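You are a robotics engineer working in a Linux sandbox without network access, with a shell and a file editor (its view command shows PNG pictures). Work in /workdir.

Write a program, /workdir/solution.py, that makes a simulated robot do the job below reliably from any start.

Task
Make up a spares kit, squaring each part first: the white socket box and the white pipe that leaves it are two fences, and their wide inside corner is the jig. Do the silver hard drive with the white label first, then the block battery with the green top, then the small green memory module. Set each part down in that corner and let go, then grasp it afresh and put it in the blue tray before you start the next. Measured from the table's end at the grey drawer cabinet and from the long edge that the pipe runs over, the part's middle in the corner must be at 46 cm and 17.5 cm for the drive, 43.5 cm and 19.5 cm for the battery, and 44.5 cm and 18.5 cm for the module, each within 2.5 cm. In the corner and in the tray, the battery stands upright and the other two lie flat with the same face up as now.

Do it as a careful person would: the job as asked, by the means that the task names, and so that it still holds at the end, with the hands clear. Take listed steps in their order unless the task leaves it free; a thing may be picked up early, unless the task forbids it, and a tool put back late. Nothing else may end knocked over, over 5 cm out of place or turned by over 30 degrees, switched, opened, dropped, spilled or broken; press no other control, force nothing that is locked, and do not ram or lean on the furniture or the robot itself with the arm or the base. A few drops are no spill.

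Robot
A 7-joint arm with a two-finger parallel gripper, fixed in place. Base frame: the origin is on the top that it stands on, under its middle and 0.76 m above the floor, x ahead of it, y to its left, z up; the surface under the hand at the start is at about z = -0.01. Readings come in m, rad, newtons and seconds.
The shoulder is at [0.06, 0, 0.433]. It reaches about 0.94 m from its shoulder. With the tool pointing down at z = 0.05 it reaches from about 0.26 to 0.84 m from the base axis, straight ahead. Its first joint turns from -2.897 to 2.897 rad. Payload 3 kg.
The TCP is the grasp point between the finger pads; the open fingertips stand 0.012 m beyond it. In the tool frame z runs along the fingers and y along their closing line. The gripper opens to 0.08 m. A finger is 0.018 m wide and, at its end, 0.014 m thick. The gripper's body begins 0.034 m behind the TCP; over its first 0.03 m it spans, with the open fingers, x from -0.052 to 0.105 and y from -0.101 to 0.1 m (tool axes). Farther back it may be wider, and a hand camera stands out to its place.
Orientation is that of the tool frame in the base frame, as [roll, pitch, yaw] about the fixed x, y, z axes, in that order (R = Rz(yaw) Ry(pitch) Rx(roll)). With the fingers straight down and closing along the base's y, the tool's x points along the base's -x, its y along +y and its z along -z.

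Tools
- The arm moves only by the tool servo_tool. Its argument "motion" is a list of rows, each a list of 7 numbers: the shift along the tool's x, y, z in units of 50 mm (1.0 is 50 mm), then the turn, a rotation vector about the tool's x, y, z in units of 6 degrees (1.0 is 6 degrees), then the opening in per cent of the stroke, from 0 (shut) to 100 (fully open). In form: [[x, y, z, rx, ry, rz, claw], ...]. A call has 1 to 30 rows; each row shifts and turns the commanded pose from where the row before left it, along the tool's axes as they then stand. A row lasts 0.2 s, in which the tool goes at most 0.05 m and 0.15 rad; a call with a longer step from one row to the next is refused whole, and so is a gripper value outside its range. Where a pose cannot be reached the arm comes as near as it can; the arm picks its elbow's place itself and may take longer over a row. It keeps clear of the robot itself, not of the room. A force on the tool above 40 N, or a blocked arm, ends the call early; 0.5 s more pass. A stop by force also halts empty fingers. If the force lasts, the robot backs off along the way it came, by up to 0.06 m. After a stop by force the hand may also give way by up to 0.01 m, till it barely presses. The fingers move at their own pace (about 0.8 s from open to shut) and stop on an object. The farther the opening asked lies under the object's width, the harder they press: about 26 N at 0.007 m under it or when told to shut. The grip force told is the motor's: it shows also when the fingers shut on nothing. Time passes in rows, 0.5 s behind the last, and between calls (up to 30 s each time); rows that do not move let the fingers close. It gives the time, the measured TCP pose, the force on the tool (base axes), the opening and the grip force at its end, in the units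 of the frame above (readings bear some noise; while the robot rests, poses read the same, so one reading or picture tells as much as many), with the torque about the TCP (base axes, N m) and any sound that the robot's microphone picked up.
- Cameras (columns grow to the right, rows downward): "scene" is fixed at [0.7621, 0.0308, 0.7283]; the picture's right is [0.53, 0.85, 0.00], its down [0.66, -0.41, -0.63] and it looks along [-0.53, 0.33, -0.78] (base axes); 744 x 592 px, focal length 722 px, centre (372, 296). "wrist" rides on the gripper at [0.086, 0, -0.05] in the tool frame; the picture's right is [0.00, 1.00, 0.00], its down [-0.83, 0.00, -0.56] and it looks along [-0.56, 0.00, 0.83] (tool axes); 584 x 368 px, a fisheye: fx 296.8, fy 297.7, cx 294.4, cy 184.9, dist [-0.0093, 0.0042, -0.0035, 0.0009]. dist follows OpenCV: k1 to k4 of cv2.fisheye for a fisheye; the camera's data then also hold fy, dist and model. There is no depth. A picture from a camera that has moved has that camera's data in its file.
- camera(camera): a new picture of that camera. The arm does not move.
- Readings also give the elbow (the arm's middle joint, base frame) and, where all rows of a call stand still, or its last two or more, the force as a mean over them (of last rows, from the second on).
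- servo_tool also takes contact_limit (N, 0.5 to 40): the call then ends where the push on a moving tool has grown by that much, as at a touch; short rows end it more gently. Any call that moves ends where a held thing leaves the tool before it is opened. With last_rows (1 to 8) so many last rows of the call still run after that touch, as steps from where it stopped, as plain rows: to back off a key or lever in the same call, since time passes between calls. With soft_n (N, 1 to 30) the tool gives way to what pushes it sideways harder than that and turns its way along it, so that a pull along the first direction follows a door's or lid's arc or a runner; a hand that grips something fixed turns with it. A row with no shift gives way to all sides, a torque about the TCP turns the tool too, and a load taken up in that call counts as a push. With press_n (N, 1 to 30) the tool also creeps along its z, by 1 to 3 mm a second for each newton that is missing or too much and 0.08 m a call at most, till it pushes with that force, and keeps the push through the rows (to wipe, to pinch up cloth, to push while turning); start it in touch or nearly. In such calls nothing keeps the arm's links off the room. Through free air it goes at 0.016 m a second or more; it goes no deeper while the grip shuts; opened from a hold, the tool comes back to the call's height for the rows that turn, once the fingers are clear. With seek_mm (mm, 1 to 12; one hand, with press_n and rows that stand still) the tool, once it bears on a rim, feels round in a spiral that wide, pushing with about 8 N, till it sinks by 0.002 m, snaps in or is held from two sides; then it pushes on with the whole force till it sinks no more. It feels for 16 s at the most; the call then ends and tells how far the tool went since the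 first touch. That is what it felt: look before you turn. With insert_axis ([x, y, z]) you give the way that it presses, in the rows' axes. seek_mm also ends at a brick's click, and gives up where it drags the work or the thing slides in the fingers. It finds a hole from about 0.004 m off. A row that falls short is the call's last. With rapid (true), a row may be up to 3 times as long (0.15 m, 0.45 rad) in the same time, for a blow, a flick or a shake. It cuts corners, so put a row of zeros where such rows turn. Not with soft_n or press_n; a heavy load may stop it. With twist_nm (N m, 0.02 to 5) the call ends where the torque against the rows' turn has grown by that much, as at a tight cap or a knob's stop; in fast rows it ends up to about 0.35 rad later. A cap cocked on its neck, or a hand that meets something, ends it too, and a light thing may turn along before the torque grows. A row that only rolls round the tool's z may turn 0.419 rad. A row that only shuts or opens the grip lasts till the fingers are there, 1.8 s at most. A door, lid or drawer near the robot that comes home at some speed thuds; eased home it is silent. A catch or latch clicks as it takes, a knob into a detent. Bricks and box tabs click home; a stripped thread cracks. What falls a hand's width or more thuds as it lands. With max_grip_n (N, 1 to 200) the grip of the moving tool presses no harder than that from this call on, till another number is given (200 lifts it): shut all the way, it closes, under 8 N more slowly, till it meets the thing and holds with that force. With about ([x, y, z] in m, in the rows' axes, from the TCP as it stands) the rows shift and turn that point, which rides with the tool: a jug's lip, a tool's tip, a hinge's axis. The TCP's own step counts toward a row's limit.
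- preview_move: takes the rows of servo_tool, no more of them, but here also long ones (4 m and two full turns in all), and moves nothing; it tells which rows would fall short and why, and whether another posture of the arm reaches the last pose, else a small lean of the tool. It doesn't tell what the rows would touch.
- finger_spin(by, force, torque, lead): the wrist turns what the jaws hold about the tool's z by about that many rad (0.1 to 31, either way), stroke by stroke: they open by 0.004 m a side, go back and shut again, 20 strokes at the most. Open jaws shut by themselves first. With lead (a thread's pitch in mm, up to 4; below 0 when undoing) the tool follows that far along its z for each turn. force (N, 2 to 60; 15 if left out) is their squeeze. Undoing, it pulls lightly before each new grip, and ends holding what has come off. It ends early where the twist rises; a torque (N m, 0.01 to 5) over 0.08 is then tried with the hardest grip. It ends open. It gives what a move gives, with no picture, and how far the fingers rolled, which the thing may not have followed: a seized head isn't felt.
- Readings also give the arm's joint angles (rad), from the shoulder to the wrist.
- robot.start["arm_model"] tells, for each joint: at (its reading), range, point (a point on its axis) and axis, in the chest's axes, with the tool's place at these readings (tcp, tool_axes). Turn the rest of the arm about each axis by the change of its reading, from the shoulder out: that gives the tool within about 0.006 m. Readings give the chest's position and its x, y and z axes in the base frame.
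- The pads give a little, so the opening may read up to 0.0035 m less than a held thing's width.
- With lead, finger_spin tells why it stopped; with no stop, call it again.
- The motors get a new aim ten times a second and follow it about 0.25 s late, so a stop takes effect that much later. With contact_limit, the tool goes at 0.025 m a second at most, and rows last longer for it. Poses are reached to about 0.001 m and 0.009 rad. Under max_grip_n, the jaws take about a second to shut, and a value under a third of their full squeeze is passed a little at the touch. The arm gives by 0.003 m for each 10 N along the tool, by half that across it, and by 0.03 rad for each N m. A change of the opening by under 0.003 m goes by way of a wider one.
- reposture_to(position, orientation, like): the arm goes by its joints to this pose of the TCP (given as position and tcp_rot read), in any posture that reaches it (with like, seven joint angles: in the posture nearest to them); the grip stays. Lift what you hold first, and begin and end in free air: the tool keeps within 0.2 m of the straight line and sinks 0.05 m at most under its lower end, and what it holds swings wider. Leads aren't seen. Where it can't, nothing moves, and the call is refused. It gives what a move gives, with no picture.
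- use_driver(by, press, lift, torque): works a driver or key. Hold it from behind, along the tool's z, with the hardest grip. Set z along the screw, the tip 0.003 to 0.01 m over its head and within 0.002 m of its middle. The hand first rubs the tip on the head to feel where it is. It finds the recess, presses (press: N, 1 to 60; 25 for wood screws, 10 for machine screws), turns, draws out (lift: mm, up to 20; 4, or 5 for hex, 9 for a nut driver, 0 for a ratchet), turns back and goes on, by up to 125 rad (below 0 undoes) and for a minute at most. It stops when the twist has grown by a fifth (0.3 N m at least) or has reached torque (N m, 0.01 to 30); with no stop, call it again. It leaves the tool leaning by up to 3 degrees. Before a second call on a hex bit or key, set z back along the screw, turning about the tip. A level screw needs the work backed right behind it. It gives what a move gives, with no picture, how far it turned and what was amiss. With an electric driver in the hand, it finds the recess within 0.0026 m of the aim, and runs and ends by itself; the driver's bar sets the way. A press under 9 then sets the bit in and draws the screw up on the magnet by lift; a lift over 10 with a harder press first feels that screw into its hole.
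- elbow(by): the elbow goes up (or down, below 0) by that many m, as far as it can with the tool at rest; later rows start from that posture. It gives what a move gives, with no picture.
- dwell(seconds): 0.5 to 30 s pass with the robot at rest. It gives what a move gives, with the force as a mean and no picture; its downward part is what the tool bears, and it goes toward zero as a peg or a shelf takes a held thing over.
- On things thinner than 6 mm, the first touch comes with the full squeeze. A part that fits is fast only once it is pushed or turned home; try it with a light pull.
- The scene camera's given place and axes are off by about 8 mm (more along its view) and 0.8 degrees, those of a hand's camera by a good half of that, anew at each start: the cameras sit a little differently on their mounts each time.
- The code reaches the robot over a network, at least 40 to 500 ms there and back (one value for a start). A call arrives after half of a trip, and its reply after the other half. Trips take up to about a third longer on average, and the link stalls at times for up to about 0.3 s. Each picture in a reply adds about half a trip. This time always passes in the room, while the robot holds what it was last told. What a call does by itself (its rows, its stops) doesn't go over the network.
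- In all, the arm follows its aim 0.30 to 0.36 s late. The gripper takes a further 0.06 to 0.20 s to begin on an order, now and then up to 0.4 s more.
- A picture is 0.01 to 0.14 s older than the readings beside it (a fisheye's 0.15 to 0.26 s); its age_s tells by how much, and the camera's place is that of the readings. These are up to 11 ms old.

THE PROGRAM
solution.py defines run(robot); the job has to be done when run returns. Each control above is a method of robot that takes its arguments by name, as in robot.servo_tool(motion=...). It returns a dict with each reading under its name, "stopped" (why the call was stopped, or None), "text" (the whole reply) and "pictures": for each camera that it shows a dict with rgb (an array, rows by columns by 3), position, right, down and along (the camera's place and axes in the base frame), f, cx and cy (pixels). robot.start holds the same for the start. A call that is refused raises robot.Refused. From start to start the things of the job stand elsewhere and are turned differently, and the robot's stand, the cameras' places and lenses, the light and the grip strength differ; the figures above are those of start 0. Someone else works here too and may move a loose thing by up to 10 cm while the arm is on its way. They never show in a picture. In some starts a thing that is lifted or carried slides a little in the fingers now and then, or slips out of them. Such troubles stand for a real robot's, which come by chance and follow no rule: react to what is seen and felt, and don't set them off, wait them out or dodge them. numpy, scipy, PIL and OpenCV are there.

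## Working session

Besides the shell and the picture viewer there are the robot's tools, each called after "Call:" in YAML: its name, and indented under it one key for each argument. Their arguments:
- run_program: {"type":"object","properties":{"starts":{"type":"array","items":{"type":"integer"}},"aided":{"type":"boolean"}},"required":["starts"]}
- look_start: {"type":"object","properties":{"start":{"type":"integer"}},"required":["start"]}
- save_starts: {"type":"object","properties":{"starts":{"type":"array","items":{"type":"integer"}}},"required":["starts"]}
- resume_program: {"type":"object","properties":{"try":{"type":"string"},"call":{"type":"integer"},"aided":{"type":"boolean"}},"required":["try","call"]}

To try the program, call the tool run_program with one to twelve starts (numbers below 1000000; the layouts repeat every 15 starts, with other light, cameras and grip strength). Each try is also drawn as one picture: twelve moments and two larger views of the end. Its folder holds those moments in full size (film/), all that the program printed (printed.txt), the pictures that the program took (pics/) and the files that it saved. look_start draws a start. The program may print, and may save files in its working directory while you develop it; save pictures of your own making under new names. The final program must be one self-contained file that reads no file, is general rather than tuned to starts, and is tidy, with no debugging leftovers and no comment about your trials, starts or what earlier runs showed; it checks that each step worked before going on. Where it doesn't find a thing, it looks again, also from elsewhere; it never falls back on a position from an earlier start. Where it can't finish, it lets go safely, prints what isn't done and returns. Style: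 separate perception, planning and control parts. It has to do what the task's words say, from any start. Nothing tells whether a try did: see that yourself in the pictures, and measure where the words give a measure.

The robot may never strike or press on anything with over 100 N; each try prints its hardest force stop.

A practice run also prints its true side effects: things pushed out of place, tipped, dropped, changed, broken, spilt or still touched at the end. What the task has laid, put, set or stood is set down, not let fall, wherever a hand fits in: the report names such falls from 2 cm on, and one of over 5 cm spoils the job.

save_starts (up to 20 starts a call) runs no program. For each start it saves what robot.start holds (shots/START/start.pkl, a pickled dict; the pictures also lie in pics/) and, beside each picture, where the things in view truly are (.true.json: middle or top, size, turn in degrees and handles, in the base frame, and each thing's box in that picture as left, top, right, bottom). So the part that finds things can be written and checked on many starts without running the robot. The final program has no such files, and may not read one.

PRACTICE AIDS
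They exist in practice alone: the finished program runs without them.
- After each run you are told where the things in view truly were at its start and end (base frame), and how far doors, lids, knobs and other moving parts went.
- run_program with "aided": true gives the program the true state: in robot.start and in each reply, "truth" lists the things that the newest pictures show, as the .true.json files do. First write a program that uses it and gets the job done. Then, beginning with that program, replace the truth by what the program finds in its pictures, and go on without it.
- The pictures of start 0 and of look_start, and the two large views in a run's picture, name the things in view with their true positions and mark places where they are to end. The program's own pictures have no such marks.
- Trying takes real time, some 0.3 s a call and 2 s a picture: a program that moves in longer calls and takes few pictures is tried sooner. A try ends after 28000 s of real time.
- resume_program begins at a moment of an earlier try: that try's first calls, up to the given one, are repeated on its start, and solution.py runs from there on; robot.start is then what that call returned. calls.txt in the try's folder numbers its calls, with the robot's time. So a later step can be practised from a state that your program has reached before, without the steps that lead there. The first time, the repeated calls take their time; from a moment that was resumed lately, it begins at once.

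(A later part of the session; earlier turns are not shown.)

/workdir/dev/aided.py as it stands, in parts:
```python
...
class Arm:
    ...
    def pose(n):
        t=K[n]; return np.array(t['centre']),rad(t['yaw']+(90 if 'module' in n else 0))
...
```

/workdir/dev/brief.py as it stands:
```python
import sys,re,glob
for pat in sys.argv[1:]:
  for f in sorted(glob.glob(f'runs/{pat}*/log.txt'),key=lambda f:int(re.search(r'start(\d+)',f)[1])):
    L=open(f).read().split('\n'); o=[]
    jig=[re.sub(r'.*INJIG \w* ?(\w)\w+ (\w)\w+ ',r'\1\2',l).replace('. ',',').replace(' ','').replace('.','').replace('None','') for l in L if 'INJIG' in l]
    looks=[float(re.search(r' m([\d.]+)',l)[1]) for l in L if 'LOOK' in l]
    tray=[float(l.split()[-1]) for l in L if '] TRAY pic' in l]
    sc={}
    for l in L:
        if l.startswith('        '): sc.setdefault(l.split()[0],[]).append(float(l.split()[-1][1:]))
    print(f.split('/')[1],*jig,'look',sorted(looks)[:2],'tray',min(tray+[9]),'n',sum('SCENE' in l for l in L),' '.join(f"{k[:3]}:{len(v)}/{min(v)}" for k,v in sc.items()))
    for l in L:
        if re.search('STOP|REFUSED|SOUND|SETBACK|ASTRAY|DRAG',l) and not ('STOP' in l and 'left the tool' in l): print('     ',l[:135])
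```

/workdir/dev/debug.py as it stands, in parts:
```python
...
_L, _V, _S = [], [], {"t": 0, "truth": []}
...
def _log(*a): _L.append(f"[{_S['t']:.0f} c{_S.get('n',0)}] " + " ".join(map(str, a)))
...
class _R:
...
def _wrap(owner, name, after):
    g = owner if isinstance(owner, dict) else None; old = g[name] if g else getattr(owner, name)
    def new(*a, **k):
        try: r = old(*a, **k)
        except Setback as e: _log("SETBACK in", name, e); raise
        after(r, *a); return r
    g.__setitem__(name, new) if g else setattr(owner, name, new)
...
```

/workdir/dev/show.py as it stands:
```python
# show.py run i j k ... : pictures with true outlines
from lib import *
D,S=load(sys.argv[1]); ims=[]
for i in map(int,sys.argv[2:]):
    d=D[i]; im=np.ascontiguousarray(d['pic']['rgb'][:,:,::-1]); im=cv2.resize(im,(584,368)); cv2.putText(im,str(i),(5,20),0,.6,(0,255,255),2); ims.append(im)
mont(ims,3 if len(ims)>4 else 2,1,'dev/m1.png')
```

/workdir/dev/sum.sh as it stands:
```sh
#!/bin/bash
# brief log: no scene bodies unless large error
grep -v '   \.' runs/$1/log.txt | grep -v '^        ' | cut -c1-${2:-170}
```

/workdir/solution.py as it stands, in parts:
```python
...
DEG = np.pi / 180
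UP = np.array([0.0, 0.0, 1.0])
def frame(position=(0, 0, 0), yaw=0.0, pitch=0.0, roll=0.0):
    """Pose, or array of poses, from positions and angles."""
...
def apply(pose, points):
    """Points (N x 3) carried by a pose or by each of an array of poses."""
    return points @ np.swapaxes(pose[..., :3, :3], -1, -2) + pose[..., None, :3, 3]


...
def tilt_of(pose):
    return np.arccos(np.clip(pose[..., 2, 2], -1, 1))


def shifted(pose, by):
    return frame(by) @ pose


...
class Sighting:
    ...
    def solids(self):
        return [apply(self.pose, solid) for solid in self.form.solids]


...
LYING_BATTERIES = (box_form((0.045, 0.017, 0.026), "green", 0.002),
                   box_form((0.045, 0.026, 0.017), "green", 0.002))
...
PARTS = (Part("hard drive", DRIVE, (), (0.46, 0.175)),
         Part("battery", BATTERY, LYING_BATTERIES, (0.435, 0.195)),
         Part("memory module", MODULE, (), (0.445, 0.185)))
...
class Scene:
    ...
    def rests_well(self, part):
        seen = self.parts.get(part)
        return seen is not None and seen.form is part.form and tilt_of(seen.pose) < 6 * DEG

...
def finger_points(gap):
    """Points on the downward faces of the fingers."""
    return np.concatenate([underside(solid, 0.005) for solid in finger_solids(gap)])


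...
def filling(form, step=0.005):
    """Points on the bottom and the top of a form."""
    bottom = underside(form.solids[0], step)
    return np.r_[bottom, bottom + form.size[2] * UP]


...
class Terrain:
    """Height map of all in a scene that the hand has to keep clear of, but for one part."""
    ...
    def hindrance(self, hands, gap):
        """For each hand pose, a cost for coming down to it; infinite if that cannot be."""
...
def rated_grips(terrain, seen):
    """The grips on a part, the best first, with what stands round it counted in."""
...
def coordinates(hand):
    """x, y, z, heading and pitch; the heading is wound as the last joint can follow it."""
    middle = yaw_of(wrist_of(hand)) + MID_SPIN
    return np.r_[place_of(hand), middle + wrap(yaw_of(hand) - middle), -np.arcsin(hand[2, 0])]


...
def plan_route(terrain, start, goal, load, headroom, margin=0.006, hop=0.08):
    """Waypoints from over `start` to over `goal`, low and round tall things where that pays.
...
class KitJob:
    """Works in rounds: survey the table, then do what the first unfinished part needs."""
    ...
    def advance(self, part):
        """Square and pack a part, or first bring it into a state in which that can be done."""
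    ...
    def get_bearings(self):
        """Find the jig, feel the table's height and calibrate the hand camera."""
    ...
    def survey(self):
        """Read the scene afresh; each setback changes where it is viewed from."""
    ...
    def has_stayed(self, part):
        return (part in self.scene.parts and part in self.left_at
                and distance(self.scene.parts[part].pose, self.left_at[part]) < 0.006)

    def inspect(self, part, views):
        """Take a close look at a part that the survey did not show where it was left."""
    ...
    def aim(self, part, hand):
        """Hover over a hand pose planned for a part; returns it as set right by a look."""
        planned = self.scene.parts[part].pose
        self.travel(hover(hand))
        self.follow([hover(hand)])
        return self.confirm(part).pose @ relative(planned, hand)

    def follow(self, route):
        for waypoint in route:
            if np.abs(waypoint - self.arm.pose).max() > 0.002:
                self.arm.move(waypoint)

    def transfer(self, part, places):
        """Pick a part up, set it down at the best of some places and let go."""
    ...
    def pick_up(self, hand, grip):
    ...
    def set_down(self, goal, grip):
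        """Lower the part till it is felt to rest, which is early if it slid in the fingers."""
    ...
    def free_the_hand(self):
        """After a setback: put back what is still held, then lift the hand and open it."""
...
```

Call:
resume_program:
  try: "005_start3"
  call: 169
  aided: true

```text
start 3: the program ran to its end; ended at 1779 s after 639 calls; force stops 0; side effects: green battery tipped; picture: runs/014_start3/film.png
truly, at the start (base frame, m): spare hard drive middle [0.442, 0.31, 0.004], turned 8.0 degrees; blue parts tray top [0.399, 0.12, 0.003], turned 3.0 degrees; block battery middle [0.5, 0.38, 0.024], turned -139.0 degrees; spare memory module middle [0.603, 0.314, 0.002], turned -12.0 degrees; blue parts tray middle [0.399, 0.12, 0.009], turned 3.0 degrees; dusting brush middle [0.598, 0.144, 0.004], turned 84.0 degrees; block battery middle [0.549, 0.4, 0.024], turned -15.0 degrees; socket box switch middle [0.245, 0.376, 0.045], turned to 12.0 degrees (shut -12.0, open 12.0)
truly, at the end (base frame, m): spare hard drive middle [0.41, 0.121, 0.008], turned -87.0 degrees; blue parts tray top [0.399, 0.12, 0.003], turned 3.0 degrees; block battery middle [0.489, -0.015, 0.024], turned 180.0 degrees; spare memory module middle [0.34, 0.114, 0.006], turned -177.0 degrees; blue parts tray middle [0.399, 0.12, 0.009], turned 3.0 degrees; dusting brush middle [0.598, 0.144, 0.004], turned 84.0 degrees; socket box switch middle [0.245, 0.376, 0.045], turned to 12.0 degrees (shut -12.0, open 12.0); hair dryer cord middle [-0.008, 0.126, 0.006]; block battery middle [0.549, 0.4, 0.024], turned -15.0 degrees; hair dryer plug middle [0.035, 0.375, 0.049], turned 0.0 degrees
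truly, parts that move: socket box switch turns from -12 (shut) to 12 (open) degrees: 12 at the start, 12 to 12 on the way, 12 at the end; top spares cabinet drawer slides from 0 (shut) to 355 (open) mm: 0 at the start, 0 to 0 on the way, 0 at the end; second spares cabinet drawer slides from 0 (shut) to 355 (open) mm: 0 at the start, 0 to 0 on the way, 0 at the end; flux cleaner bottle trigger turns from 0 (shut) to 20 (open) degrees: -0 at the start, -0 to -0 on the way, -0 at the end
Setback: the fingers did not close on the part
Setback: the fingers did not close on the part
Setback: the fingers did not close on the part
Setback: the battery is not felt where it was seen
Setback: the fingers did not close on the part
Setback: the fingers did not close on the part
Setback: the fingers did not close on the part
Setback: the fingers did not close on the part
Setback: the fingers did not close on the part
Setback: the battery is not where it was
Setback: the fingers did not close on the part
Not done: battery
```

```bash
cd /workdir && python3 dev/brief.py 013 | cut -c1-160; dev/sum.sh 014_start3 130 | grep -v SCENE | head -24; dev/sum.sh 014_start3 130 | grep -v SCENE | tail -6; python3 dev/show.py 014_start3 14 16 19 25 27 30
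```

```text
013_start13 mT[5,-12][5,-11] look [0.48, 0.8] tray 0.95 n 5 jig:5/0.0 tra:5/0.82 dri:5/0.53 bat:10/0.33 mod:5/0.48 bot:5/0.21
      [1121 c50] SETBACK in plan_transfer there is no room for the hand at the part or at its place
      [1121 c50] DRAG [0.5937 0.3607 0.0046] [0.04 0.   0.  ]
      [1182 c83] ASTRAY pic20 module2 [ 0.627  0.36  -0.01 ] y149 t0 q0.99 err [-0.2  0.2] 0d tilt 0 m0.80
      [1220 c103] ASTRAY pic25 module2 [ 0.627  0.36  -0.01 ] y149 t0 q0.98 err [-0.  -0.1] -0d tilt 0 m0.88
[295 c19] CAL [-17.    0.5   1.1] [  3.2  62.1 -91. ] 0.0
[326 c31] CAL [-0.2 -0.3  0.7] [ 2.8  1.4 -1. ] 0.0005
[367 c54] ASTRAY pic14 battery26 [0.468 0.126 0.003] y4 t0 q0.81 err [-2.2  0.2] -2d tilt 90 m0.58
[414 c71] ASTRAY pic19 battery26 [0.468 0.126 0.003] y4 t0 q0.83 err [-1.7  0.1] -2d tilt 90 m0.66
[414 c71] PLAN w0.017 b0.010 off11 p8 c12.4 -> [ 0.4707 -0.0154  0.022 ] tilt 74
[436 c76] LOOK pic19 battery26 [0.471 0.126 0.003] y-176 t0 q0.88 err [1.4 0.2] -2d tilt 90 m0.65 moved 3.1
[508 c115] ASTRAY pic25 battery17 [ 0.489 -0.023  0.025] y90 t89 q1.00 err [-0.4 -8.3] 90d tilt 180 m0.76
[556 c133] ASTRAY pic30 battery17 [0.344 0.113 0.003] y92 t0 q0.70 err [-144.7  128.5] -88d tilt 180 m0.29
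[556 c133] PLAN w0.026 b0.007 off12 p8 c14.3 -> [ 0.4753 -0.1084  0.0226] tilt 74
[575 c138] LOOK pic30 battery17 [0.341 0.108 0.003] y-87 t0 q0.70 err [-147.9  123.5] -87d tilt 180 m0.34 moved 5.9
[592 c144] SETBACK in work the fingers did not close on the part
[625 c164] ASTRAY pic36 battery17 [ 0.488 -0.023  0.026] y85 t90 q0.97 err [-1.3 -8. ] 85d tilt 180 m0.70
[678 c184] ASTRAY pic41 battery17 [0.344 0.114 0.003] y92 t0 q0.66 err [-144.8  128.6] -88d tilt 180 m0.26
[678 c184] PLAN w0.026 b0.007 off12 p8 c14.3 -> [ 0.1885 -0.0729  0.0226] tilt 74
[698 c189] LOOK pic41 battery17 [0.341 0.108 0.003] y-87 t0 q0.70 err [-147.8  123.3] -87d tilt 180 m0.34 moved 6.1
[715 c195] SETBACK in work the fingers did not close on the part
[750 c217] ASTRAY pic47 battery17 [ 0.494 -0.025  0.023] y111 t87 q0.93 err [  4.8 -10.1] -69d tilt 180 m0.71
[803 c238] ASTRAY pic52 battery17 [0.344 0.113 0.003] y92 t0 q0.68 err [-144.7  128.4] -88d tilt 180 m0.27
[803 c238] PLAN w0.045 b0.013 off0 p0 c4.8 -> [0.3593 0.2409 0.0005] tilt 0
[819 c242] LOOK pic52 battery17 [0.351 0.111 0.003] y92 t0 q0.44 err [-137.9  126. ] -88d tilt 180 m0.14 moved 7.2
[838 c248] SETBACK in work the fingers did not close on the part
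[872 c267] ASTRAY pic58 battery17 [ 0.344  0.119 -0.003] y94 t30 q0.69 err [-145.3  134.1] -86d tilt 180 m0.31
[924 c284] ASTRAY pic63 battery17 [ 0.489 -0.023  0.025] y89 t89 q0.88 err [-0.4 -8.3] 89d tilt 180 m0.47
[924 c284] PLAN w0.026 b0.025 off17 p0 c2.9 -> [ 0.5622 -0.0156  0.0226] tilt 4
[1654 c588] SETBACK in work the battery is not where it was
[1684 c607] ASTRAY pic135 battery17 [ 0.489 -0.023  0.025] y90 t89 q0.94 err [-0.3 -8.3] 90d tilt 180 m0.51
[1736 c626] ASTRAY pic140 battery17 [0.345 0.11  0.003] y92 t0 q0.66 err [-144.5  125.5] -88d tilt 180 m0.26
[1736 c626] PLAN w0.026 b0.007 off12 p8 c14.3 -> [ 0.1885 -0.0729  0.0226] tilt 74
[1756 c631] LOOK pic140 battery17 [0.342 0.105 0.003] y-88 t0 q0.70 err [-147.3  120.3] -88d tilt 180 m0.34 moved 5.9
[1773 c637] SETBACK in work the fingers did not close on the part
```

View /workdir/dev/m1.png

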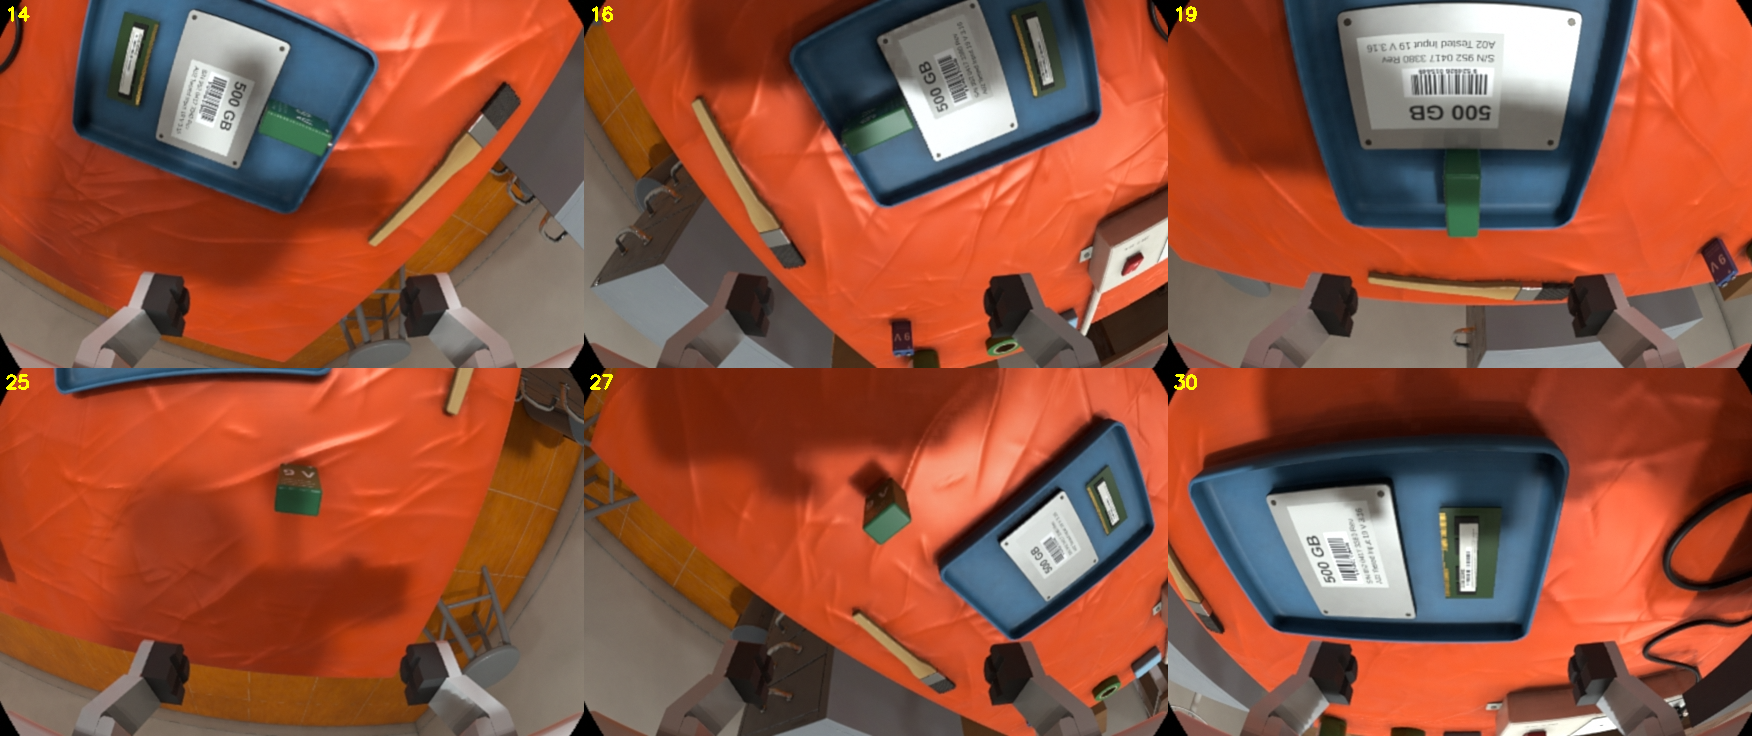

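```bash
cd /workdir && cat > dev/topple.py <<'E'
# dev: topple the battery on purpose (before the job), then work on the battery alone
def _topple(job, quarter, where, yaw):
    part = PARTS[1]; sc = job.scene; seen = sc.parts[part]; T = Terrain(sc, part); best = None
    for g in rated_grips(T, seen):
        if not np.isfinite(g.cost) or g.width != (0.017, 0.026)[quarter] or abs(tilt_of(g.hand) - 20 * DEG) > .01 or abs(g.held[0, 3]) > .02: continue
        lean = -2 * coordinates(g.hand)[4]
        for dy in np.arange(12) * 30 * DEG:
            H = sc.jig.pose @ frame((*where, 0), yaw + dy, -coordinates(g.hand)[4] * 1.1); pts = apply(H @ g.held, seen.form.solids[0]); H = shifted(H, (sc.jig.pose[2, 3] - pts[:, 2].min()) * UP)
            if np.isfinite(T.hindrance(H[None], g.opening))[0]: best = g, H; break
        if best: break
    g, H = best
    job.pick_up(job.aim(part, g.hand), g)
    job.follow(plan_route(T, job.arm.pose, H, np.r_[finger_points(g.width), apply(g.held, filling(seen.form, 0.008))], .02))
    job.set_down(H, g); job.left_at[part] = H; _log("DRAG toppled")
def run(robot):
    r = _R(robot); job = KitJob(r); rng = np.random.default_rng(int(abs(robot.start["pictures"]["scene"]["rgb"].sum())))
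    try:
        job.get_bearings(); part = PARTS[1]; n = 0
        for _ in range(9):
            try:
                views = job.survey()
                if not job.has_stayed(part): job.inspect(part, views)
                if job.scene.rests_well(part):
                    if n == 2: break
                    if n == 0: job.transfer(part, lambda sc, p: (sc.jig.pose @ frame((.09, -.1, 0), np.arange(8) * 45 * DEG), np.zeros(8)))
                    _topple(job, (n + int(rng.integers(2)) * 0 + _S.setdefault("k", int(rng.integers(2)))) % 2, [(.05, -.06), (-.12, -.0)][n], rng.uniform(0, 6.28)); n += 1
                else: job.advance(part)
            except Setback as e:
                print("Setback", e); job.setbacks += 1; job.free_the_hand()
    finally:
        open("log.txt", "w").write("\n".join(_L) + "\n"); _pk.dump(dict(views=_V, scenes=_S.get("scenes"), studs=_S.get("studs")), open("views.pkl", "wb"))
_wrap(_G, "studs_ahead", lambda r, *a: _S.setdefault("studs", []).append((len(_V), LYING_BATTERIES.index(r.form), r.pose)))
E
cat src/*.py dev/debug.py dev/topple.py > solution.py
```

```text
(no output)
```

Call:
run_program:
  starts: [8,3,13]
  aided: true

```text
start 8: the program ran to its end; ended at 660 s after 316 calls; force stops 0; side effects: none; picture: runs/015_start8/film.png
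truly, at the start (base frame, m): spare hard drive middle [0.544, 0.01, -0.006], turned -172.0 degrees; orange work table top [1.173, 0.16, -0.01], turned 180.0 degrees; blue parts tray top [0.471, 0.23, -0.007], turned -177.0 degrees; block battery middle [0.39, -0.016, 0.014], turned -28.0 degrees; spare memory module middle [0.317, 0.045, -0.008], turned 168.0 degrees; flux cleaner bottle trigger middle [0.33, -0.219, 0.17], turned to -0.0 degrees (shut 0.0, open 20.0); flux cleaner bottle middle [0.34, -0.19, 0.102], turned 70.0 degrees; socket box switch middle [0.655, -0.026, 0.035], turned to 12.0 degrees (shut -12.0, open 12.0); block battery middle [0.321, -0.05, 0.014], turned 165.0 degrees; insulating tape middle [0.48, -0.19, 0.0], turned 180.0 degrees; foam wiping pad middle [0.575, -0.19, 0.002]; blue parts tray middle [0.471, 0.23, -0.001], turned -177.0 degrees; dusting brush middle [0.272, 0.206, -0.006], turned -96.0 degrees; hair dryer plug middle [0.865, -0.025, 0.039], turned 180.0 degrees
truly, at the end (base frame, m): spare hard drive middle [0.544, 0.01, -0.006], turned -172.0 degrees; blue parts tray top [0.471, 0.23, -0.007], turned -177.0 degrees; block battery middle [0.446, 0.078, 0.014], turned 105.0 degrees; spare memory module middle [0.317, 0.045, -0.008], turned 168.0 degrees; block battery middle [0.321, -0.05, 0.014], turned 165.0 degrees; blue parts tray middle [0.471, 0.23, -0.001], turned -177.0 degrees; dusting brush middle [0.272, 0.206, -0.006], turned -96.0 degrees; socket box switch middle [0.655, -0.026, 0.035], turned to 12.0 degrees (shut -12.0, open 12.0); flux cleaner bottle middle [0.34, -0.19, 0.102], turned 70.0 degrees; insulating tape middle [0.48, -0.19, 0.0], turned 180.0 degrees; flux cleaner bottle trigger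 middle [0.33, -0.219, 0.17], turned to -0.0 degrees (shut 0.0, open 20.0); foam wiping pad middle [0.575, -0.19, 0.002]
truly, parts that move: flux cleaner bottle trigger turns from 0 (shut) to 20 (open) degrees: -0 at the start, -0 to -0 on the way, -0 at the end; socket box switch turns from -12 (shut) to 12 (open) degrees: 12 at the start, 12 to 12 on the way, 12 at the end

start 3: the program ran to its end; ended at 695 s after 304 calls; force stops 0; side effects: none; picture: runs/015_start3/film.png
truly, at the start (base frame, m): spare hard drive middle [0.442, 0.31, 0.004], turned 8.0 degrees; blue parts tray top [0.399, 0.12, 0.003], turned 3.0 degrees; block battery middle [0.5, 0.38, 0.024], turned -139.0 degrees; spare memory module middle [0.603, 0.314, 0.002], turned -12.0 degrees; blue parts tray middle [0.399, 0.12, 0.009], turned 3.0 degrees; dusting brush middle [0.598, 0.144, 0.004], turned 84.0 degrees; block battery middle [0.549, 0.4, 0.024], turned -15.0 degrees; socket box switch middle [0.245, 0.376, 0.045], turned to 12.0 degrees (shut -12.0, open 12.0)
truly, at the end (base frame, m): spare hard drive middle [0.442, 0.31, 0.004], turned 8.0 degrees; blue parts tray top [0.399, 0.12, 0.003], turned 3.0 degrees; block battery middle [0.136, 0.499, 0.024], turned -105.0 degrees; spare memory module middle [0.603, 0.314, 0.002], turned -12.0 degrees; hair dryer plug middle [0.035, 0.375, 0.049], turned 0.0 degrees; socket box switch middle [0.245, 0.376, 0.045], turned to 12.0 degrees (shut -12.0, open 12.0); network plug middle [-0.034, 0.486, 0.005], turned -47.0 degrees; foam wiping pad middle [0.325, 0.54, 0.012]; network plug middle [-0.063, 0.473, 0.005], turned -17.0 degrees; insulating tape middle [0.42, 0.54, 0.01], turned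 0.0 degrees; three-pin plug middle [-0.165, 0.521, 0.02], turned 25.0 degrees; usb plug middle [-0.173, 0.441, 0.004], turned 178.0 degrees; phone charger lead middle [-0.192, 0.546, 0.003]; phone charger usb plug middle [-0.208, 0.475, 0.012], turned -179.0 degrees; blue network lead middle [-0.212, 0.516, 0.014]; looped white lead middle [-0.206, 0.56, 0.01]
truly, parts that move: socket box switch turns from -12 (shut) to 12 (open) degrees: 12 at the start, 12 to 12 on the way, 12 at the end; flux cleaner bottle trigger turns from 0 (shut) to 20 (open) degrees: -0 at the start, -0 to -0 on the way, -0 at the end

start 13: the program ran to its end; ended at 935 s after 408 calls; force stops 0; side effects: none; picture: runs/015_start13/film.png
truly, at the start (base frame, m): spare hard drive middle [0.399, 0.38, -0.006], turned -127.0 degrees; orange work table top [0.751, 0.907, -0.01], turned -135.0 degrees; blue parts tray top [0.266, 0.484, -0.007], turned -132.0 degrees; block battery middle [0.385, 0.279, 0.014], turned 110.0 degrees; spare memory module middle [0.266, 0.246, -0.008], turned -147.0 degrees; flux cleaner bottle trigger middle [0.423, 0.043, 0.17], turned to -0.0 degrees (shut 0.0, open 20.0); flux cleaner bottle middle [0.41, 0.071, 0.102], turned 115.0 degrees; insulating tape middle [0.509, 0.17, 0.0], turned -135.0 degrees; block battery middle [0.358, 0.18, 0.014], turned -150.0 degrees; foam wiping pad middle [0.576, 0.237, 0.002]; socket box switch middle [0.517, 0.41, 0.035], turned to 12.0 degrees (shut -12.0, open 12.0)
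truly, at the end (base frame, m): spare hard drive middle [0.399, 0.38, -0.006], turned -127.0 degrees; blue parts tray top [0.266, 0.484, -0.007], turned -132.0 degrees; block battery middle [0.092, 0.45, 0.014], turned 0.0 degrees; spare memory module middle [0.266, 0.246, -0.008], turned -147.0 degrees; dusting brush middle [0.142, 0.326, -0.006], turned -51.0 degrees; blue parts tray middle [0.266, 0.484, -0.001], turned -132.0 degrees; block battery middle [0.358, 0.18, 0.014], turned -150.0 degrees; socket box switch middle [0.517, 0.41, 0.035], turned to 12.0 degrees (shut -12.0, open 12.0)
truly, parts that move: flux cleaner bottle trigger turns from 0 (shut) to 20 (open) degrees: -0 at the start, -0 to -0 on the way, -0 at the end; socket box switch turns from -12 (shut) to 12 (open) degrees: 12 at the start, 12 to 12 on the way, 12 at the end
Setback the held thing left the tool; the commanded pose is now the measured one
Setback the held thing left the tool; the commanded pose is now the measured one
```

```bash
cd /workdir && ls && wc -l src/*.py && ls runs 2>/dev/null | tail -20
```

```text
dev
pics
runs
shots
solution.py
src
src_v1
start0
  238 src/a_models.py
  397 src/b_perception.py
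  356 src/c_planning.py
   96 src/d_control.py
  278 src/e_job.py
 1365 total
008_start5
008_start6
008_start7
008_start8
008_start9
009_start10
009_start11
009_start12
009_start13
009_start14
009_start16
009_start17
009_start18
011_start13
012_start13
013_start13
014_start3
015_start13
015_start3
015_start8
```

```bash
cd /workdir && cat src/a_models.py src/b_perception.py | head -420
```

```text
"""Make up a spares kit: square three parts in the jig, then lay them in the tray.

Sections: geometry, the things of the job, perception, planning, control, the job.
Lengths are in metres, angles in radians, poses are 4 x 4 matrices in the base frame.
"""
import contextlib
import itertools
from dataclasses import dataclass, replace

import cv2
import numpy as np
from scipy.ndimage import map_coordinates
from scipy.optimize import least_squares
from scipy.spatial.transform import Rotation


class Setback(Exception):
    """A step did not go as planned; the message tells what was seen or felt."""


class Cramped(Setback):
    """The fingers have no room to take a part."""


# ======================================================================================
# Geometry
# ======================================================================================

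DEG = np.pi / 180
UP = np.array([0.0, 0.0, 1.0])


def frame(position=(0, 0, 0), yaw=0.0, pitch=0.0, roll=0.0):
    """Pose, or array of poses, from positions and angles."""
    position = np.asarray(position, float)
    angles = np.stack(np.broadcast_arrays(roll, pitch, yaw, position[..., 0])[:3], -1)
    pose = np.zeros(angles.shape[:-1] + (4, 4))
    turn = Rotation.from_euler("xyz", angles.reshape(-1, 3)).as_matrix()
    pose[..., :3, :3] = turn.reshape(angles.shape[:-1] + (3, 3))
    pose[..., :3, 3] = position
    pose[..., 3, 3] = 1
    return pose


def apply(pose, points):
    """Points (N x 3) carried by a pose or by each of an array of poses."""
    return points @ np.swapaxes(pose[..., :3, :3], -1, -2) + pose[..., None, :3, 3]


def place_of(pose):
    return pose[..., :3, 3]


def yaw_of(pose):
    """Heading, taken from the y axis so that it holds at any pitch."""
    return np.arctan2(-pose[..., 0, 1], pose[..., 1, 1])


def tilt_of(pose):
    return np.arccos(np.clip(pose[..., 2, 2], -1, 1))


def shifted(pose, by):
    return frame(by) @ pose


def levelled(pose):
    return frame(place_of(pose), yaw_of(pose))


def relative(base, pose):
    return np.linalg.inv(base) @ pose


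def distance(a, b):
    return np.linalg.norm(place_of(a) - place_of(b), axis=-1)


def wrap(angle, period=2 * np.pi):
    return (angle + period / 2) % period - period / 2


def ramp(value, zero, one):
    return np.clip((value - zero) / (one - zero), 0, 1)


def block(x0, x1, y0, y1, z0, z1, rounding=0.0):
    """Vertices of a box whose upright edges are rounded."""
    arc = np.linspace(0, np.pi / 2, 4 if rounding else 1)
    insets = rounding * (1 - np.c_[np.cos(arc), np.sin(arc)])
    return np.array([(x, y, z) for dx, dy in insets for x in (x0 + dx, x1 - dx)
                     for y in (y0 + dy, y1 - dy) for z in (z0, z1)])


def sheet(x0, x1, y0, y1, z, step):
    """Points that cover a level rectangle, its border included, at one or more heights."""
    xs = np.linspace(x0, x1, int(np.ceil(abs(x1 - x0) / step)) + 1)
    ys = np.linspace(y0, y1, int(np.ceil(abs(y1 - y0) / step)) + 1)
    return np.stack(np.meshgrid(xs, ys, z), -1).reshape(-1, 3)


def grid(centre, radius, cell):
    """A level square of points, indexed by x and y."""
    ticks = np.arange(-radius, radius, cell)
    return np.stack(np.meshgrid(ticks, ticks, 0, indexing="ij"), -1)[:, :, 0] + centre


def panel(length, width, z, hole=(0, 0)):
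    """Points on a centred rectangle, without those of a centred hole."""
    points = sheet(-length / 2, length / 2, -width / 2, width / 2, z, width / 24)
    return points[(np.abs(points[:, :2]) >= np.divide(hole, 2)).any(1)]


def surround(length, width, z, gap):
    """Points on a band that runs round a centred rectangle at a small distance."""
    return panel(length + 5 * gap, width + 5 * gap, z, (length + 2 * gap, width + 2 * gap))


# ======================================================================================
# The things of the job
# ======================================================================================

@dataclass(eq=False, repr=False)
class Form:
    """A thing as it rests on one face: origin under its middle, x along its length."""
    size: tuple
    colour: str
    patches: list       # (colour class, level points) that show from above
    solids: list        # convex pieces, as vertices, that make its outline
    bulk: list          # convex pieces that the hand has to keep clear of


@dataclass(eq=False)
class Part:
    name: str
    form: Form          # as it has to rest
    fallen: tuple       # its forms when it has tipped over
    middle: tuple       # its middle in the jig, from the table's end and long edge


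@dataclass(eq=False)
class Sighting:
    form: Form
    pose: np.ndarray
    quality: float = 0.0        # share of its outline that the pictures confirm

    def solids(self):
        return [apply(self.pose, solid) for solid in self.form.solids]


def box_form(size, colour, rounding, face=None, marks=None):
    """Form of a plain box whose top shows its colour on `face` and pale `marks`."""
    length, width, height = size
    patches = [(colour, panel(0.9 * length, 0.85 * width, height) if face is None else face),
               ("not " + colour, surround(length, width, height, 0.0015 + width / 20))]
    if marks is not None:
        patches.append(("pale", marks))
    solid = block(-length / 2, length / 2, -width / 2, width / 2, 0, height, rounding)
    return Form(size, colour, patches, [solid], [solid])


def battery_form(colour):
    """An upright block battery: a coloured top with two pale studs."""
    return box_form((0.026, 0.017, 0.045), colour, 0.002,
                    face=panel(0.023, 0.014, 0.045, (0.03, 0.009)),
                    marks=panel(0.016, 0.003, 0.048, (0.01, 0.01)))


def jig_form():
    """Socket box and pipe. Origin in their wide inside corner, x along the box."""
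    box = block(-0.033, 0.267, 0, 0.1, 0, 0.0395, 0.005)
    pipe = np.array([(0.008 * np.cos(a) - 0.008, y, 0.009 + 0.008 * np.sin(a))
                     for a in np.arange(24) * 15 * DEG for y in (-0.2, 0)])
    tab = block(-0.053, -0.033, 0.04, 0.06, 0, 0.007)
    switch = block(-0.006, 0.02, 0.032, 0.068, 0, 0.052)
    sockets = block(0.075, 0.26, 0.008, 0.092, 0, 0.043)
    plug = block(0.195, 0.24, 0.028, 0.125, 0, 0.072)
    beside_box = surround(0.3, 0.1, 0.02, 0.012) + (0.117, 0.05, 0)
    on_pipe = sheet(-0.012, -0.004, -0.18, -0.03, 0.012, 0.004)
    beside_pipe = np.r_[on_pipe - (0.028, 0, 0), on_pipe + (0.028, 0, 0)]
    patches = [("pale", sheet(-0.028, 0.262, 0.005, 0.095, 0.04, 0.004)), ("pale", on_pipe),
               ("cloth", beside_box), ("not pale", beside_pipe)]
    return Form((0.3, 0.1, 0.04), "pale", patches, [box, pipe],
                [box, pipe, tab, switch, sockets, plug])


def tray_form():
    walls = [wall for side in (-1, 1) for wall in (
        block(0.096 * side, 0.1 * side, -0.07, 0.07, 0, 0.018),
        block(-0.1, 0.1, 0.066 * side, 0.07 * side, 0, 0.018))]
    rim = panel(0.19, 0.13, 0.018, (0.165, 0.105))
    return replace(box_form((0.2, 0.14, 0.018), "blue", 0.012, face=rim),
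                   bulk=[block(-0.1, 0.1, -0.07, 0.07, 0, TRAY_FLOOR), *walls])


def bottle_form():
    """The spray bottle, the one tall thing near the parts. Its oval foot gives its outline."""
    cylinder = block(-1, 1, -1, 1, 0, 1, 1)
    return Form((0.08, 0.052, 0.23), "green", [("green", panel(0.025, 0.025, 0.1))],
                [cylinder * (0.04, 0.026, 0.067) + 0.003 * UP], [cylinder * (0.044, 0.029, 0.23)])


def finger_solids(gap):
    """Tip and shank of both fingers in the hand's frame."""
    inner = gap / 2
    return [solid for side in (-1, 1) for solid in (
        block(-0.009, 0.009, side * inner, side * (inner + 0.014), -FINGERTIP, 0.009),
        block(-0.011, 0.011, side * inner, side * (inner + 0.026), 0.009, 0.04))]


TABLE_SIZE = np.array([1.84, 0.9])
JIG_ON_TABLE = np.array([0.398, 0.215])     # the corner, from the table's end and long edge
MIDDLE_TOLERANCE = 0.025
TRAY_FLOOR = 0.003
TRAY_ROOM = np.array([0.091, 0.061])        # half size of the floor that parts may use

JIG, TRAY, BOTTLE = jig_form(), tray_form(), bottle_form()
DRIVE = box_form((0.1, 0.07, 0.007), "pale", 0.002)
BATTERY, OTHER_BATTERY = battery_form("green"), battery_form("blue")
LYING_BATTERIES = (box_form((0.045, 0.017, 0.026), "green", 0.002),
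                   box_form((0.045, 0.026, 0.017), "green", 0.002))
MODULE = box_form((0.0676, 0.03, 0.002), "green", 0,
                  face=panel(0.065, 0.024, 0.002, (0.059, 0.016)), marks=panel(0.046, 0.005, 0.003))
PARTS = (Part("hard drive", DRIVE, (), (0.46, 0.175)),
         Part("battery", BATTERY, LYING_BATTERIES, (0.435, 0.195)),
         Part("memory module", MODULE, (), (0.445, 0.185)))

# Ways to share the tray that leave room for the fingers: x, y and heading of each part.
PACKINGS = np.array([[(-0.032, 0, 90 * DEG), (0.056, 0.042, 90 * DEG), (0.05, -0.022, 90 * DEG)],
                     [(-0.038, -0.004, 0), (-0.06, 0.048, 0), (0.054, -0.016, 0)]])

# The hand's frame: origin at the TCP, z up the hand, y along the closing line, camera at -x.
HAND_TO_TOOL = frame(pitch=np.pi)
STROKE = 0.08
FINGERTIP = 0.0122
STAND = block(-0.21, 0.145, -0.13, 0.23, 0, 0.1)    # the plate that carries the arm


# ======================================================================================
# Perception
# ======================================================================================

EDGE_INSET = 0.35       # pixels by which blur draws an outline in
MOST_SWELL = 1.5        # pixels by which that may differ
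CLEAR_SIGHT = 0.5       # share of its outline that a thing must show to count as seen
LEAST_MERIT = 0.18
WIDE_REACHES = (14, 8, 5, 3, 3)     # pixels within which edges are sought, pass by pass
SEARCH_RADIUS = 0.45    # round the middle of the workplace
STRAY_RADIUS = 0.15     # round the place where a part was left
CLUTTER_HEIGHT = 0.04   # up to here, things without a model are mapped
FIELD_CELL = 0.004
FIELD = grid((-0.06, 0.2, 0), 0.56, FIELD_CELL)     # the mapped area, in the jig's frame


def colour_layers(rgb):
    """Soft colour classes (0 to 1), and per class a signal that drops at its outline.

    The "least step" is the drop over two pixels that makes an edge; it is less in the shade.
    """
    r, g, b = cv2.split(cv2.GaussianBlur(np.asarray(rgb, np.float32), (0, 0), 0.7))
    most, least = np.maximum(np.maximum(r, g), b), np.minimum(np.minimum(r, g), b)
    level = most + 12
    green = (ramp((2 * g - r - b) / level, 0.08, 0.17) * ramp((g - b) / level, 0.04, 0.11)
             * ramp(r, 225, 195))
    blue = ramp((b - r) / level, 0.12, 0.25) * ramp((b - g) / level, -0.02, 0.06)
    pale = ramp((r - g) / level, 0.25, 0.12) * (1 - green) * (1 - blue) * ramp(most, 30, 55)
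    sheen = 0.54 + 0.44 * ramp(r, 150, 240)
    yellow = 62 + 50 * ramp(r, 240, 250)        # overexposed orange turns yellow
    cloth = (g < sheen * r) & (b < g + 4) & (g - b < yellow) & (r - b > 28)
    cloth &= r > 0.85 * cv2.morphologyEx(r, cv2.MORPH_CLOSE, np.ones((9, 9)))   # not a cable
    return {"green": green, "blue": blue, "pale": pale, "cloth": cloth.astype(np.float32),
            "green edge": g - np.maximum(r, b), "blue edge": b - r, "pale edge": least - most,
            "least step": 3 + 6 * ramp(cv2.blur(most, (5, 5)), 30, 150)}


class View:
    """A picture with its camera. `mount` corrects the camera's given pose."""

    def __init__(self, picture, mount=np.eye(4), in_the_way=()):
        axes = np.column_stack([picture["right"], picture["down"], picture["along"]])
        self.given = frame(picture["position"])
        self.given[:3, :3] = Rotation.from_matrix(axes).as_matrix()
        self.pose = self.given @ mount
        self.focal = np.array([picture["f"], picture.get("fy", picture["f"])])
        self.centre = np.array([picture["cx"], picture["cy"]])
        self.fisheye = picture["dist"] if picture.get("model") == "fisheye" else None
        self.layers = colour_layers(picture["rgb"])
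        self.hidden = self.cover(in_the_way, 24)
        if self.fisheye is not None:
            rows, columns = np.indices(self.hidden.shape)
            radius = np.hypot(columns - self.centre[0], rows - self.centre[1])
            self.hidden |= (radius > self.focal[0]) | (rows > 0.9 * len(rows))

    def project(self, points):
        local = (points - place_of(self.pose)) @ self.pose[:3, :3]
        if self.fisheye is None:
            scale = 1 / np.maximum(local[..., 2], 1e-6)
        else:
            off_axis = np.hypot(local[..., 0], local[..., 1]) + 1e-12
            angle = np.arctan2(off_axis, local[..., 2])
            scale = angle * np.polyval([*self.fisheye[::-1], 1], angle ** 2) / off_axis
        return local[..., :2] * scale[..., None] * self.focal + self.centre

    def cover(self, solids, margin):
        """Mask of the pixels on the solids or within `margin` pixels of them."""
        mask = np.zeros(self.layers["pale"].shape, np.uint8)
        for solid in solids:
            rim = np.linspace(*solid[self.silhouette(solid)], 10, axis=1).reshape(-1, 3)
            polygon = [np.round(self.project(rim)).astype(np.int32)]
            cv2.fillPoly(mask, polygon, 1)
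            cv2.polylines(mask, polygon, True, 1, 2 * margin)
        return mask > 0

    def silhouette(self, solid):
        """Vertex numbers (from, to) of the edges that bound a convex solid below the camera."""
        rays = solid - place_of(self.pose)
        flat = rays[:, :2] / np.maximum(-rays[:, 2:], 1e-3)
        ring = cv2.convexHull(flat.astype(np.float32), returnPoints=False)[:, 0]
        return np.array([ring, np.roll(ring, -1)])

    def read(self, layer, pixels):
        """Values of a layer at these pixels; NaN where the picture shows nothing of use."""
        where = np.moveaxis(pixels[..., ::-1], -1, 0)
        hidden = map_coordinates(self.hidden, where, order=0, cval=1)
        return np.where(hidden, np.nan, map_coordinates(layer, where, order=1))


def votes(views, colour, points):
    """Per view, how far these points are of a colour class (or "not" of it); NaN if unseen."""
    name = colour.removeprefix("not ")
    values = np.array([view.read(view.layers[name], view.project(points)) for view in views])
    return values if name == colour else 1 - values


def consensus(views, colour, points):
    """How far the views agree that these points are of a colour class."""
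    cast = votes(views, colour, points)
    return (np.nansum(cast, 0) + 0.05) / (np.isfinite(cast).sum(0) + 0.15)


def agreement(views, sighting):
    """Share of the colours on and round a sighting that suit it, among those in sight."""
    cast = np.hstack([votes(views, colour, apply(sighting.pose, points))
                      for colour, points in sighting.form.patches])
    return (np.nansum(cast) + 1) / (np.isfinite(cast).sum() + 1)


def likeness(views, sighting):
    """How well the colours on and round a sighting suit its form, from 0 to 1."""
    return np.prod([consensus(views, colour, apply(sighting.pose, points)).mean()
                    for colour, points in sighting.form.patches])


def search(views, form, centre, radius, count=4):
    """The likeliest rough sightings of a form that rests level, at the height of `centre`."""
    cell = np.clip(form.size[1] / 12, 0.002, 0.006)
    ground = grid(centre, radius, cell)
    extent = max(np.linalg.norm(points[:, :2], axis=1).max() for _, points in form.patches)
    half = int(extent / cell) + 1
    bins = (np.arange(-half, half + 2) - 0.5) * cell
    yaws = np.arange(0, 360, 3) * DEG if form is JIG else np.arange(0, 180, 10) * DEG
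    scores = np.ones((len(yaws), *ground.shape[:2]), np.float32)
    for colour, points in form.patches:
        layer = consensus(views, colour, ground + points[0, 2] * UP).astype(np.float32)
        for score, turned in zip(scores, apply(frame(yaw=yaws), points)):
            kernel = np.histogram2d(turned[:, 0], turned[:, 1], bins)[0] / len(points)
            score *= cv2.filter2D(layer, -1, kernel)
    best, found = scores.max(0), []
    least = max(0.04, 0.35 * best.max())
    while len(found) < count and best.max() > least:
        i, j = np.unravel_index(best.argmax(), best.shape)
        found.append(Sighting(form, frame(ground[i, j], yaws[scores[:, i, j].argmax()])))
        best[np.linalg.norm(ground - ground[i, j], axis=-1) < 0.7 * form.size[1]] = 0
    return found


class Outline:
    """Points on a sighting's outline in one view, each paired with the nearby colour edge."""

    def __init__(self, view, sighting, reach):
        points, along, inward = self._sample(view, sighting)
        pixels = view.project(points)
        normals = (view.project(points + 1e-3 * along) - pixels)[:, ::-1] * (1, -1)
        normals /= np.linalg.norm(normals, axis=1, keepdims=True)
        outward = pixels - view.project(points + 1e-3 * inward)
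        normals *= np.sign((outward * normals).sum(1, keepdims=True))

        steps = np.arange(-reach - 1.5, reach + 1.6, 0.5)
        profile = view.read(view.layers[sighting.form.colour + " edge"],
                            pixels[:, None] + normals[:, None] * steps[:, None])
        visible = np.isfinite(profile).all(1)
        drop = np.nan_to_num(profile[:, :-4] - profile[:, 4:])
        peak = drop[:, 1:-1].argmax(1) + 1
        before, at, after = (drop[np.arange(len(peak)), peak + k] for k in (-1, 0, 1))
        offset = steps[peak + 2] + 0.25 * (before - after) / np.minimum(
            before - 2 * at + after, -1e-6)
        least = view.read(view.layers["least step"], pixels)
        matched = visible & (at > least) & (at >= np.maximum(before, after))

        self.view, self.visible = view, visible.sum()
        self.points = apply(np.linalg.inv(sighting.pose), points[matched])
        self.normals = normals[matched]
        self.edges = (pixels + normals * (offset[:, None] + EDGE_INSET))[matched]

    @staticmethod
    def _sample(view, sighting):
        """Points every few pixels, with the directions along the outline and into it."""
        samples = []
        for solid in sighting.solids():
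            starts, ends = solid[view.silhouette(solid)]
            lengths = np.linalg.norm(view.project(starts) - view.project(ends), axis=1)
            for start, end, count in zip(starts, ends, np.minimum(lengths // 2.5, 100)):
                points = start + np.outer(np.arange(count) + 0.5, end - start) / max(count, 1)
                samples.append(np.broadcast_arrays(points, end - start, solid.mean(0) - points))
        return np.concatenate(samples, axis=1)

    def misfit(self, pose):
        """Pixels by which the outline at this pose misses each edge."""
        pixels = self.view.project(apply(pose, self.points))
        return ((pixels - self.edges) * self.normals).sum(1)
```

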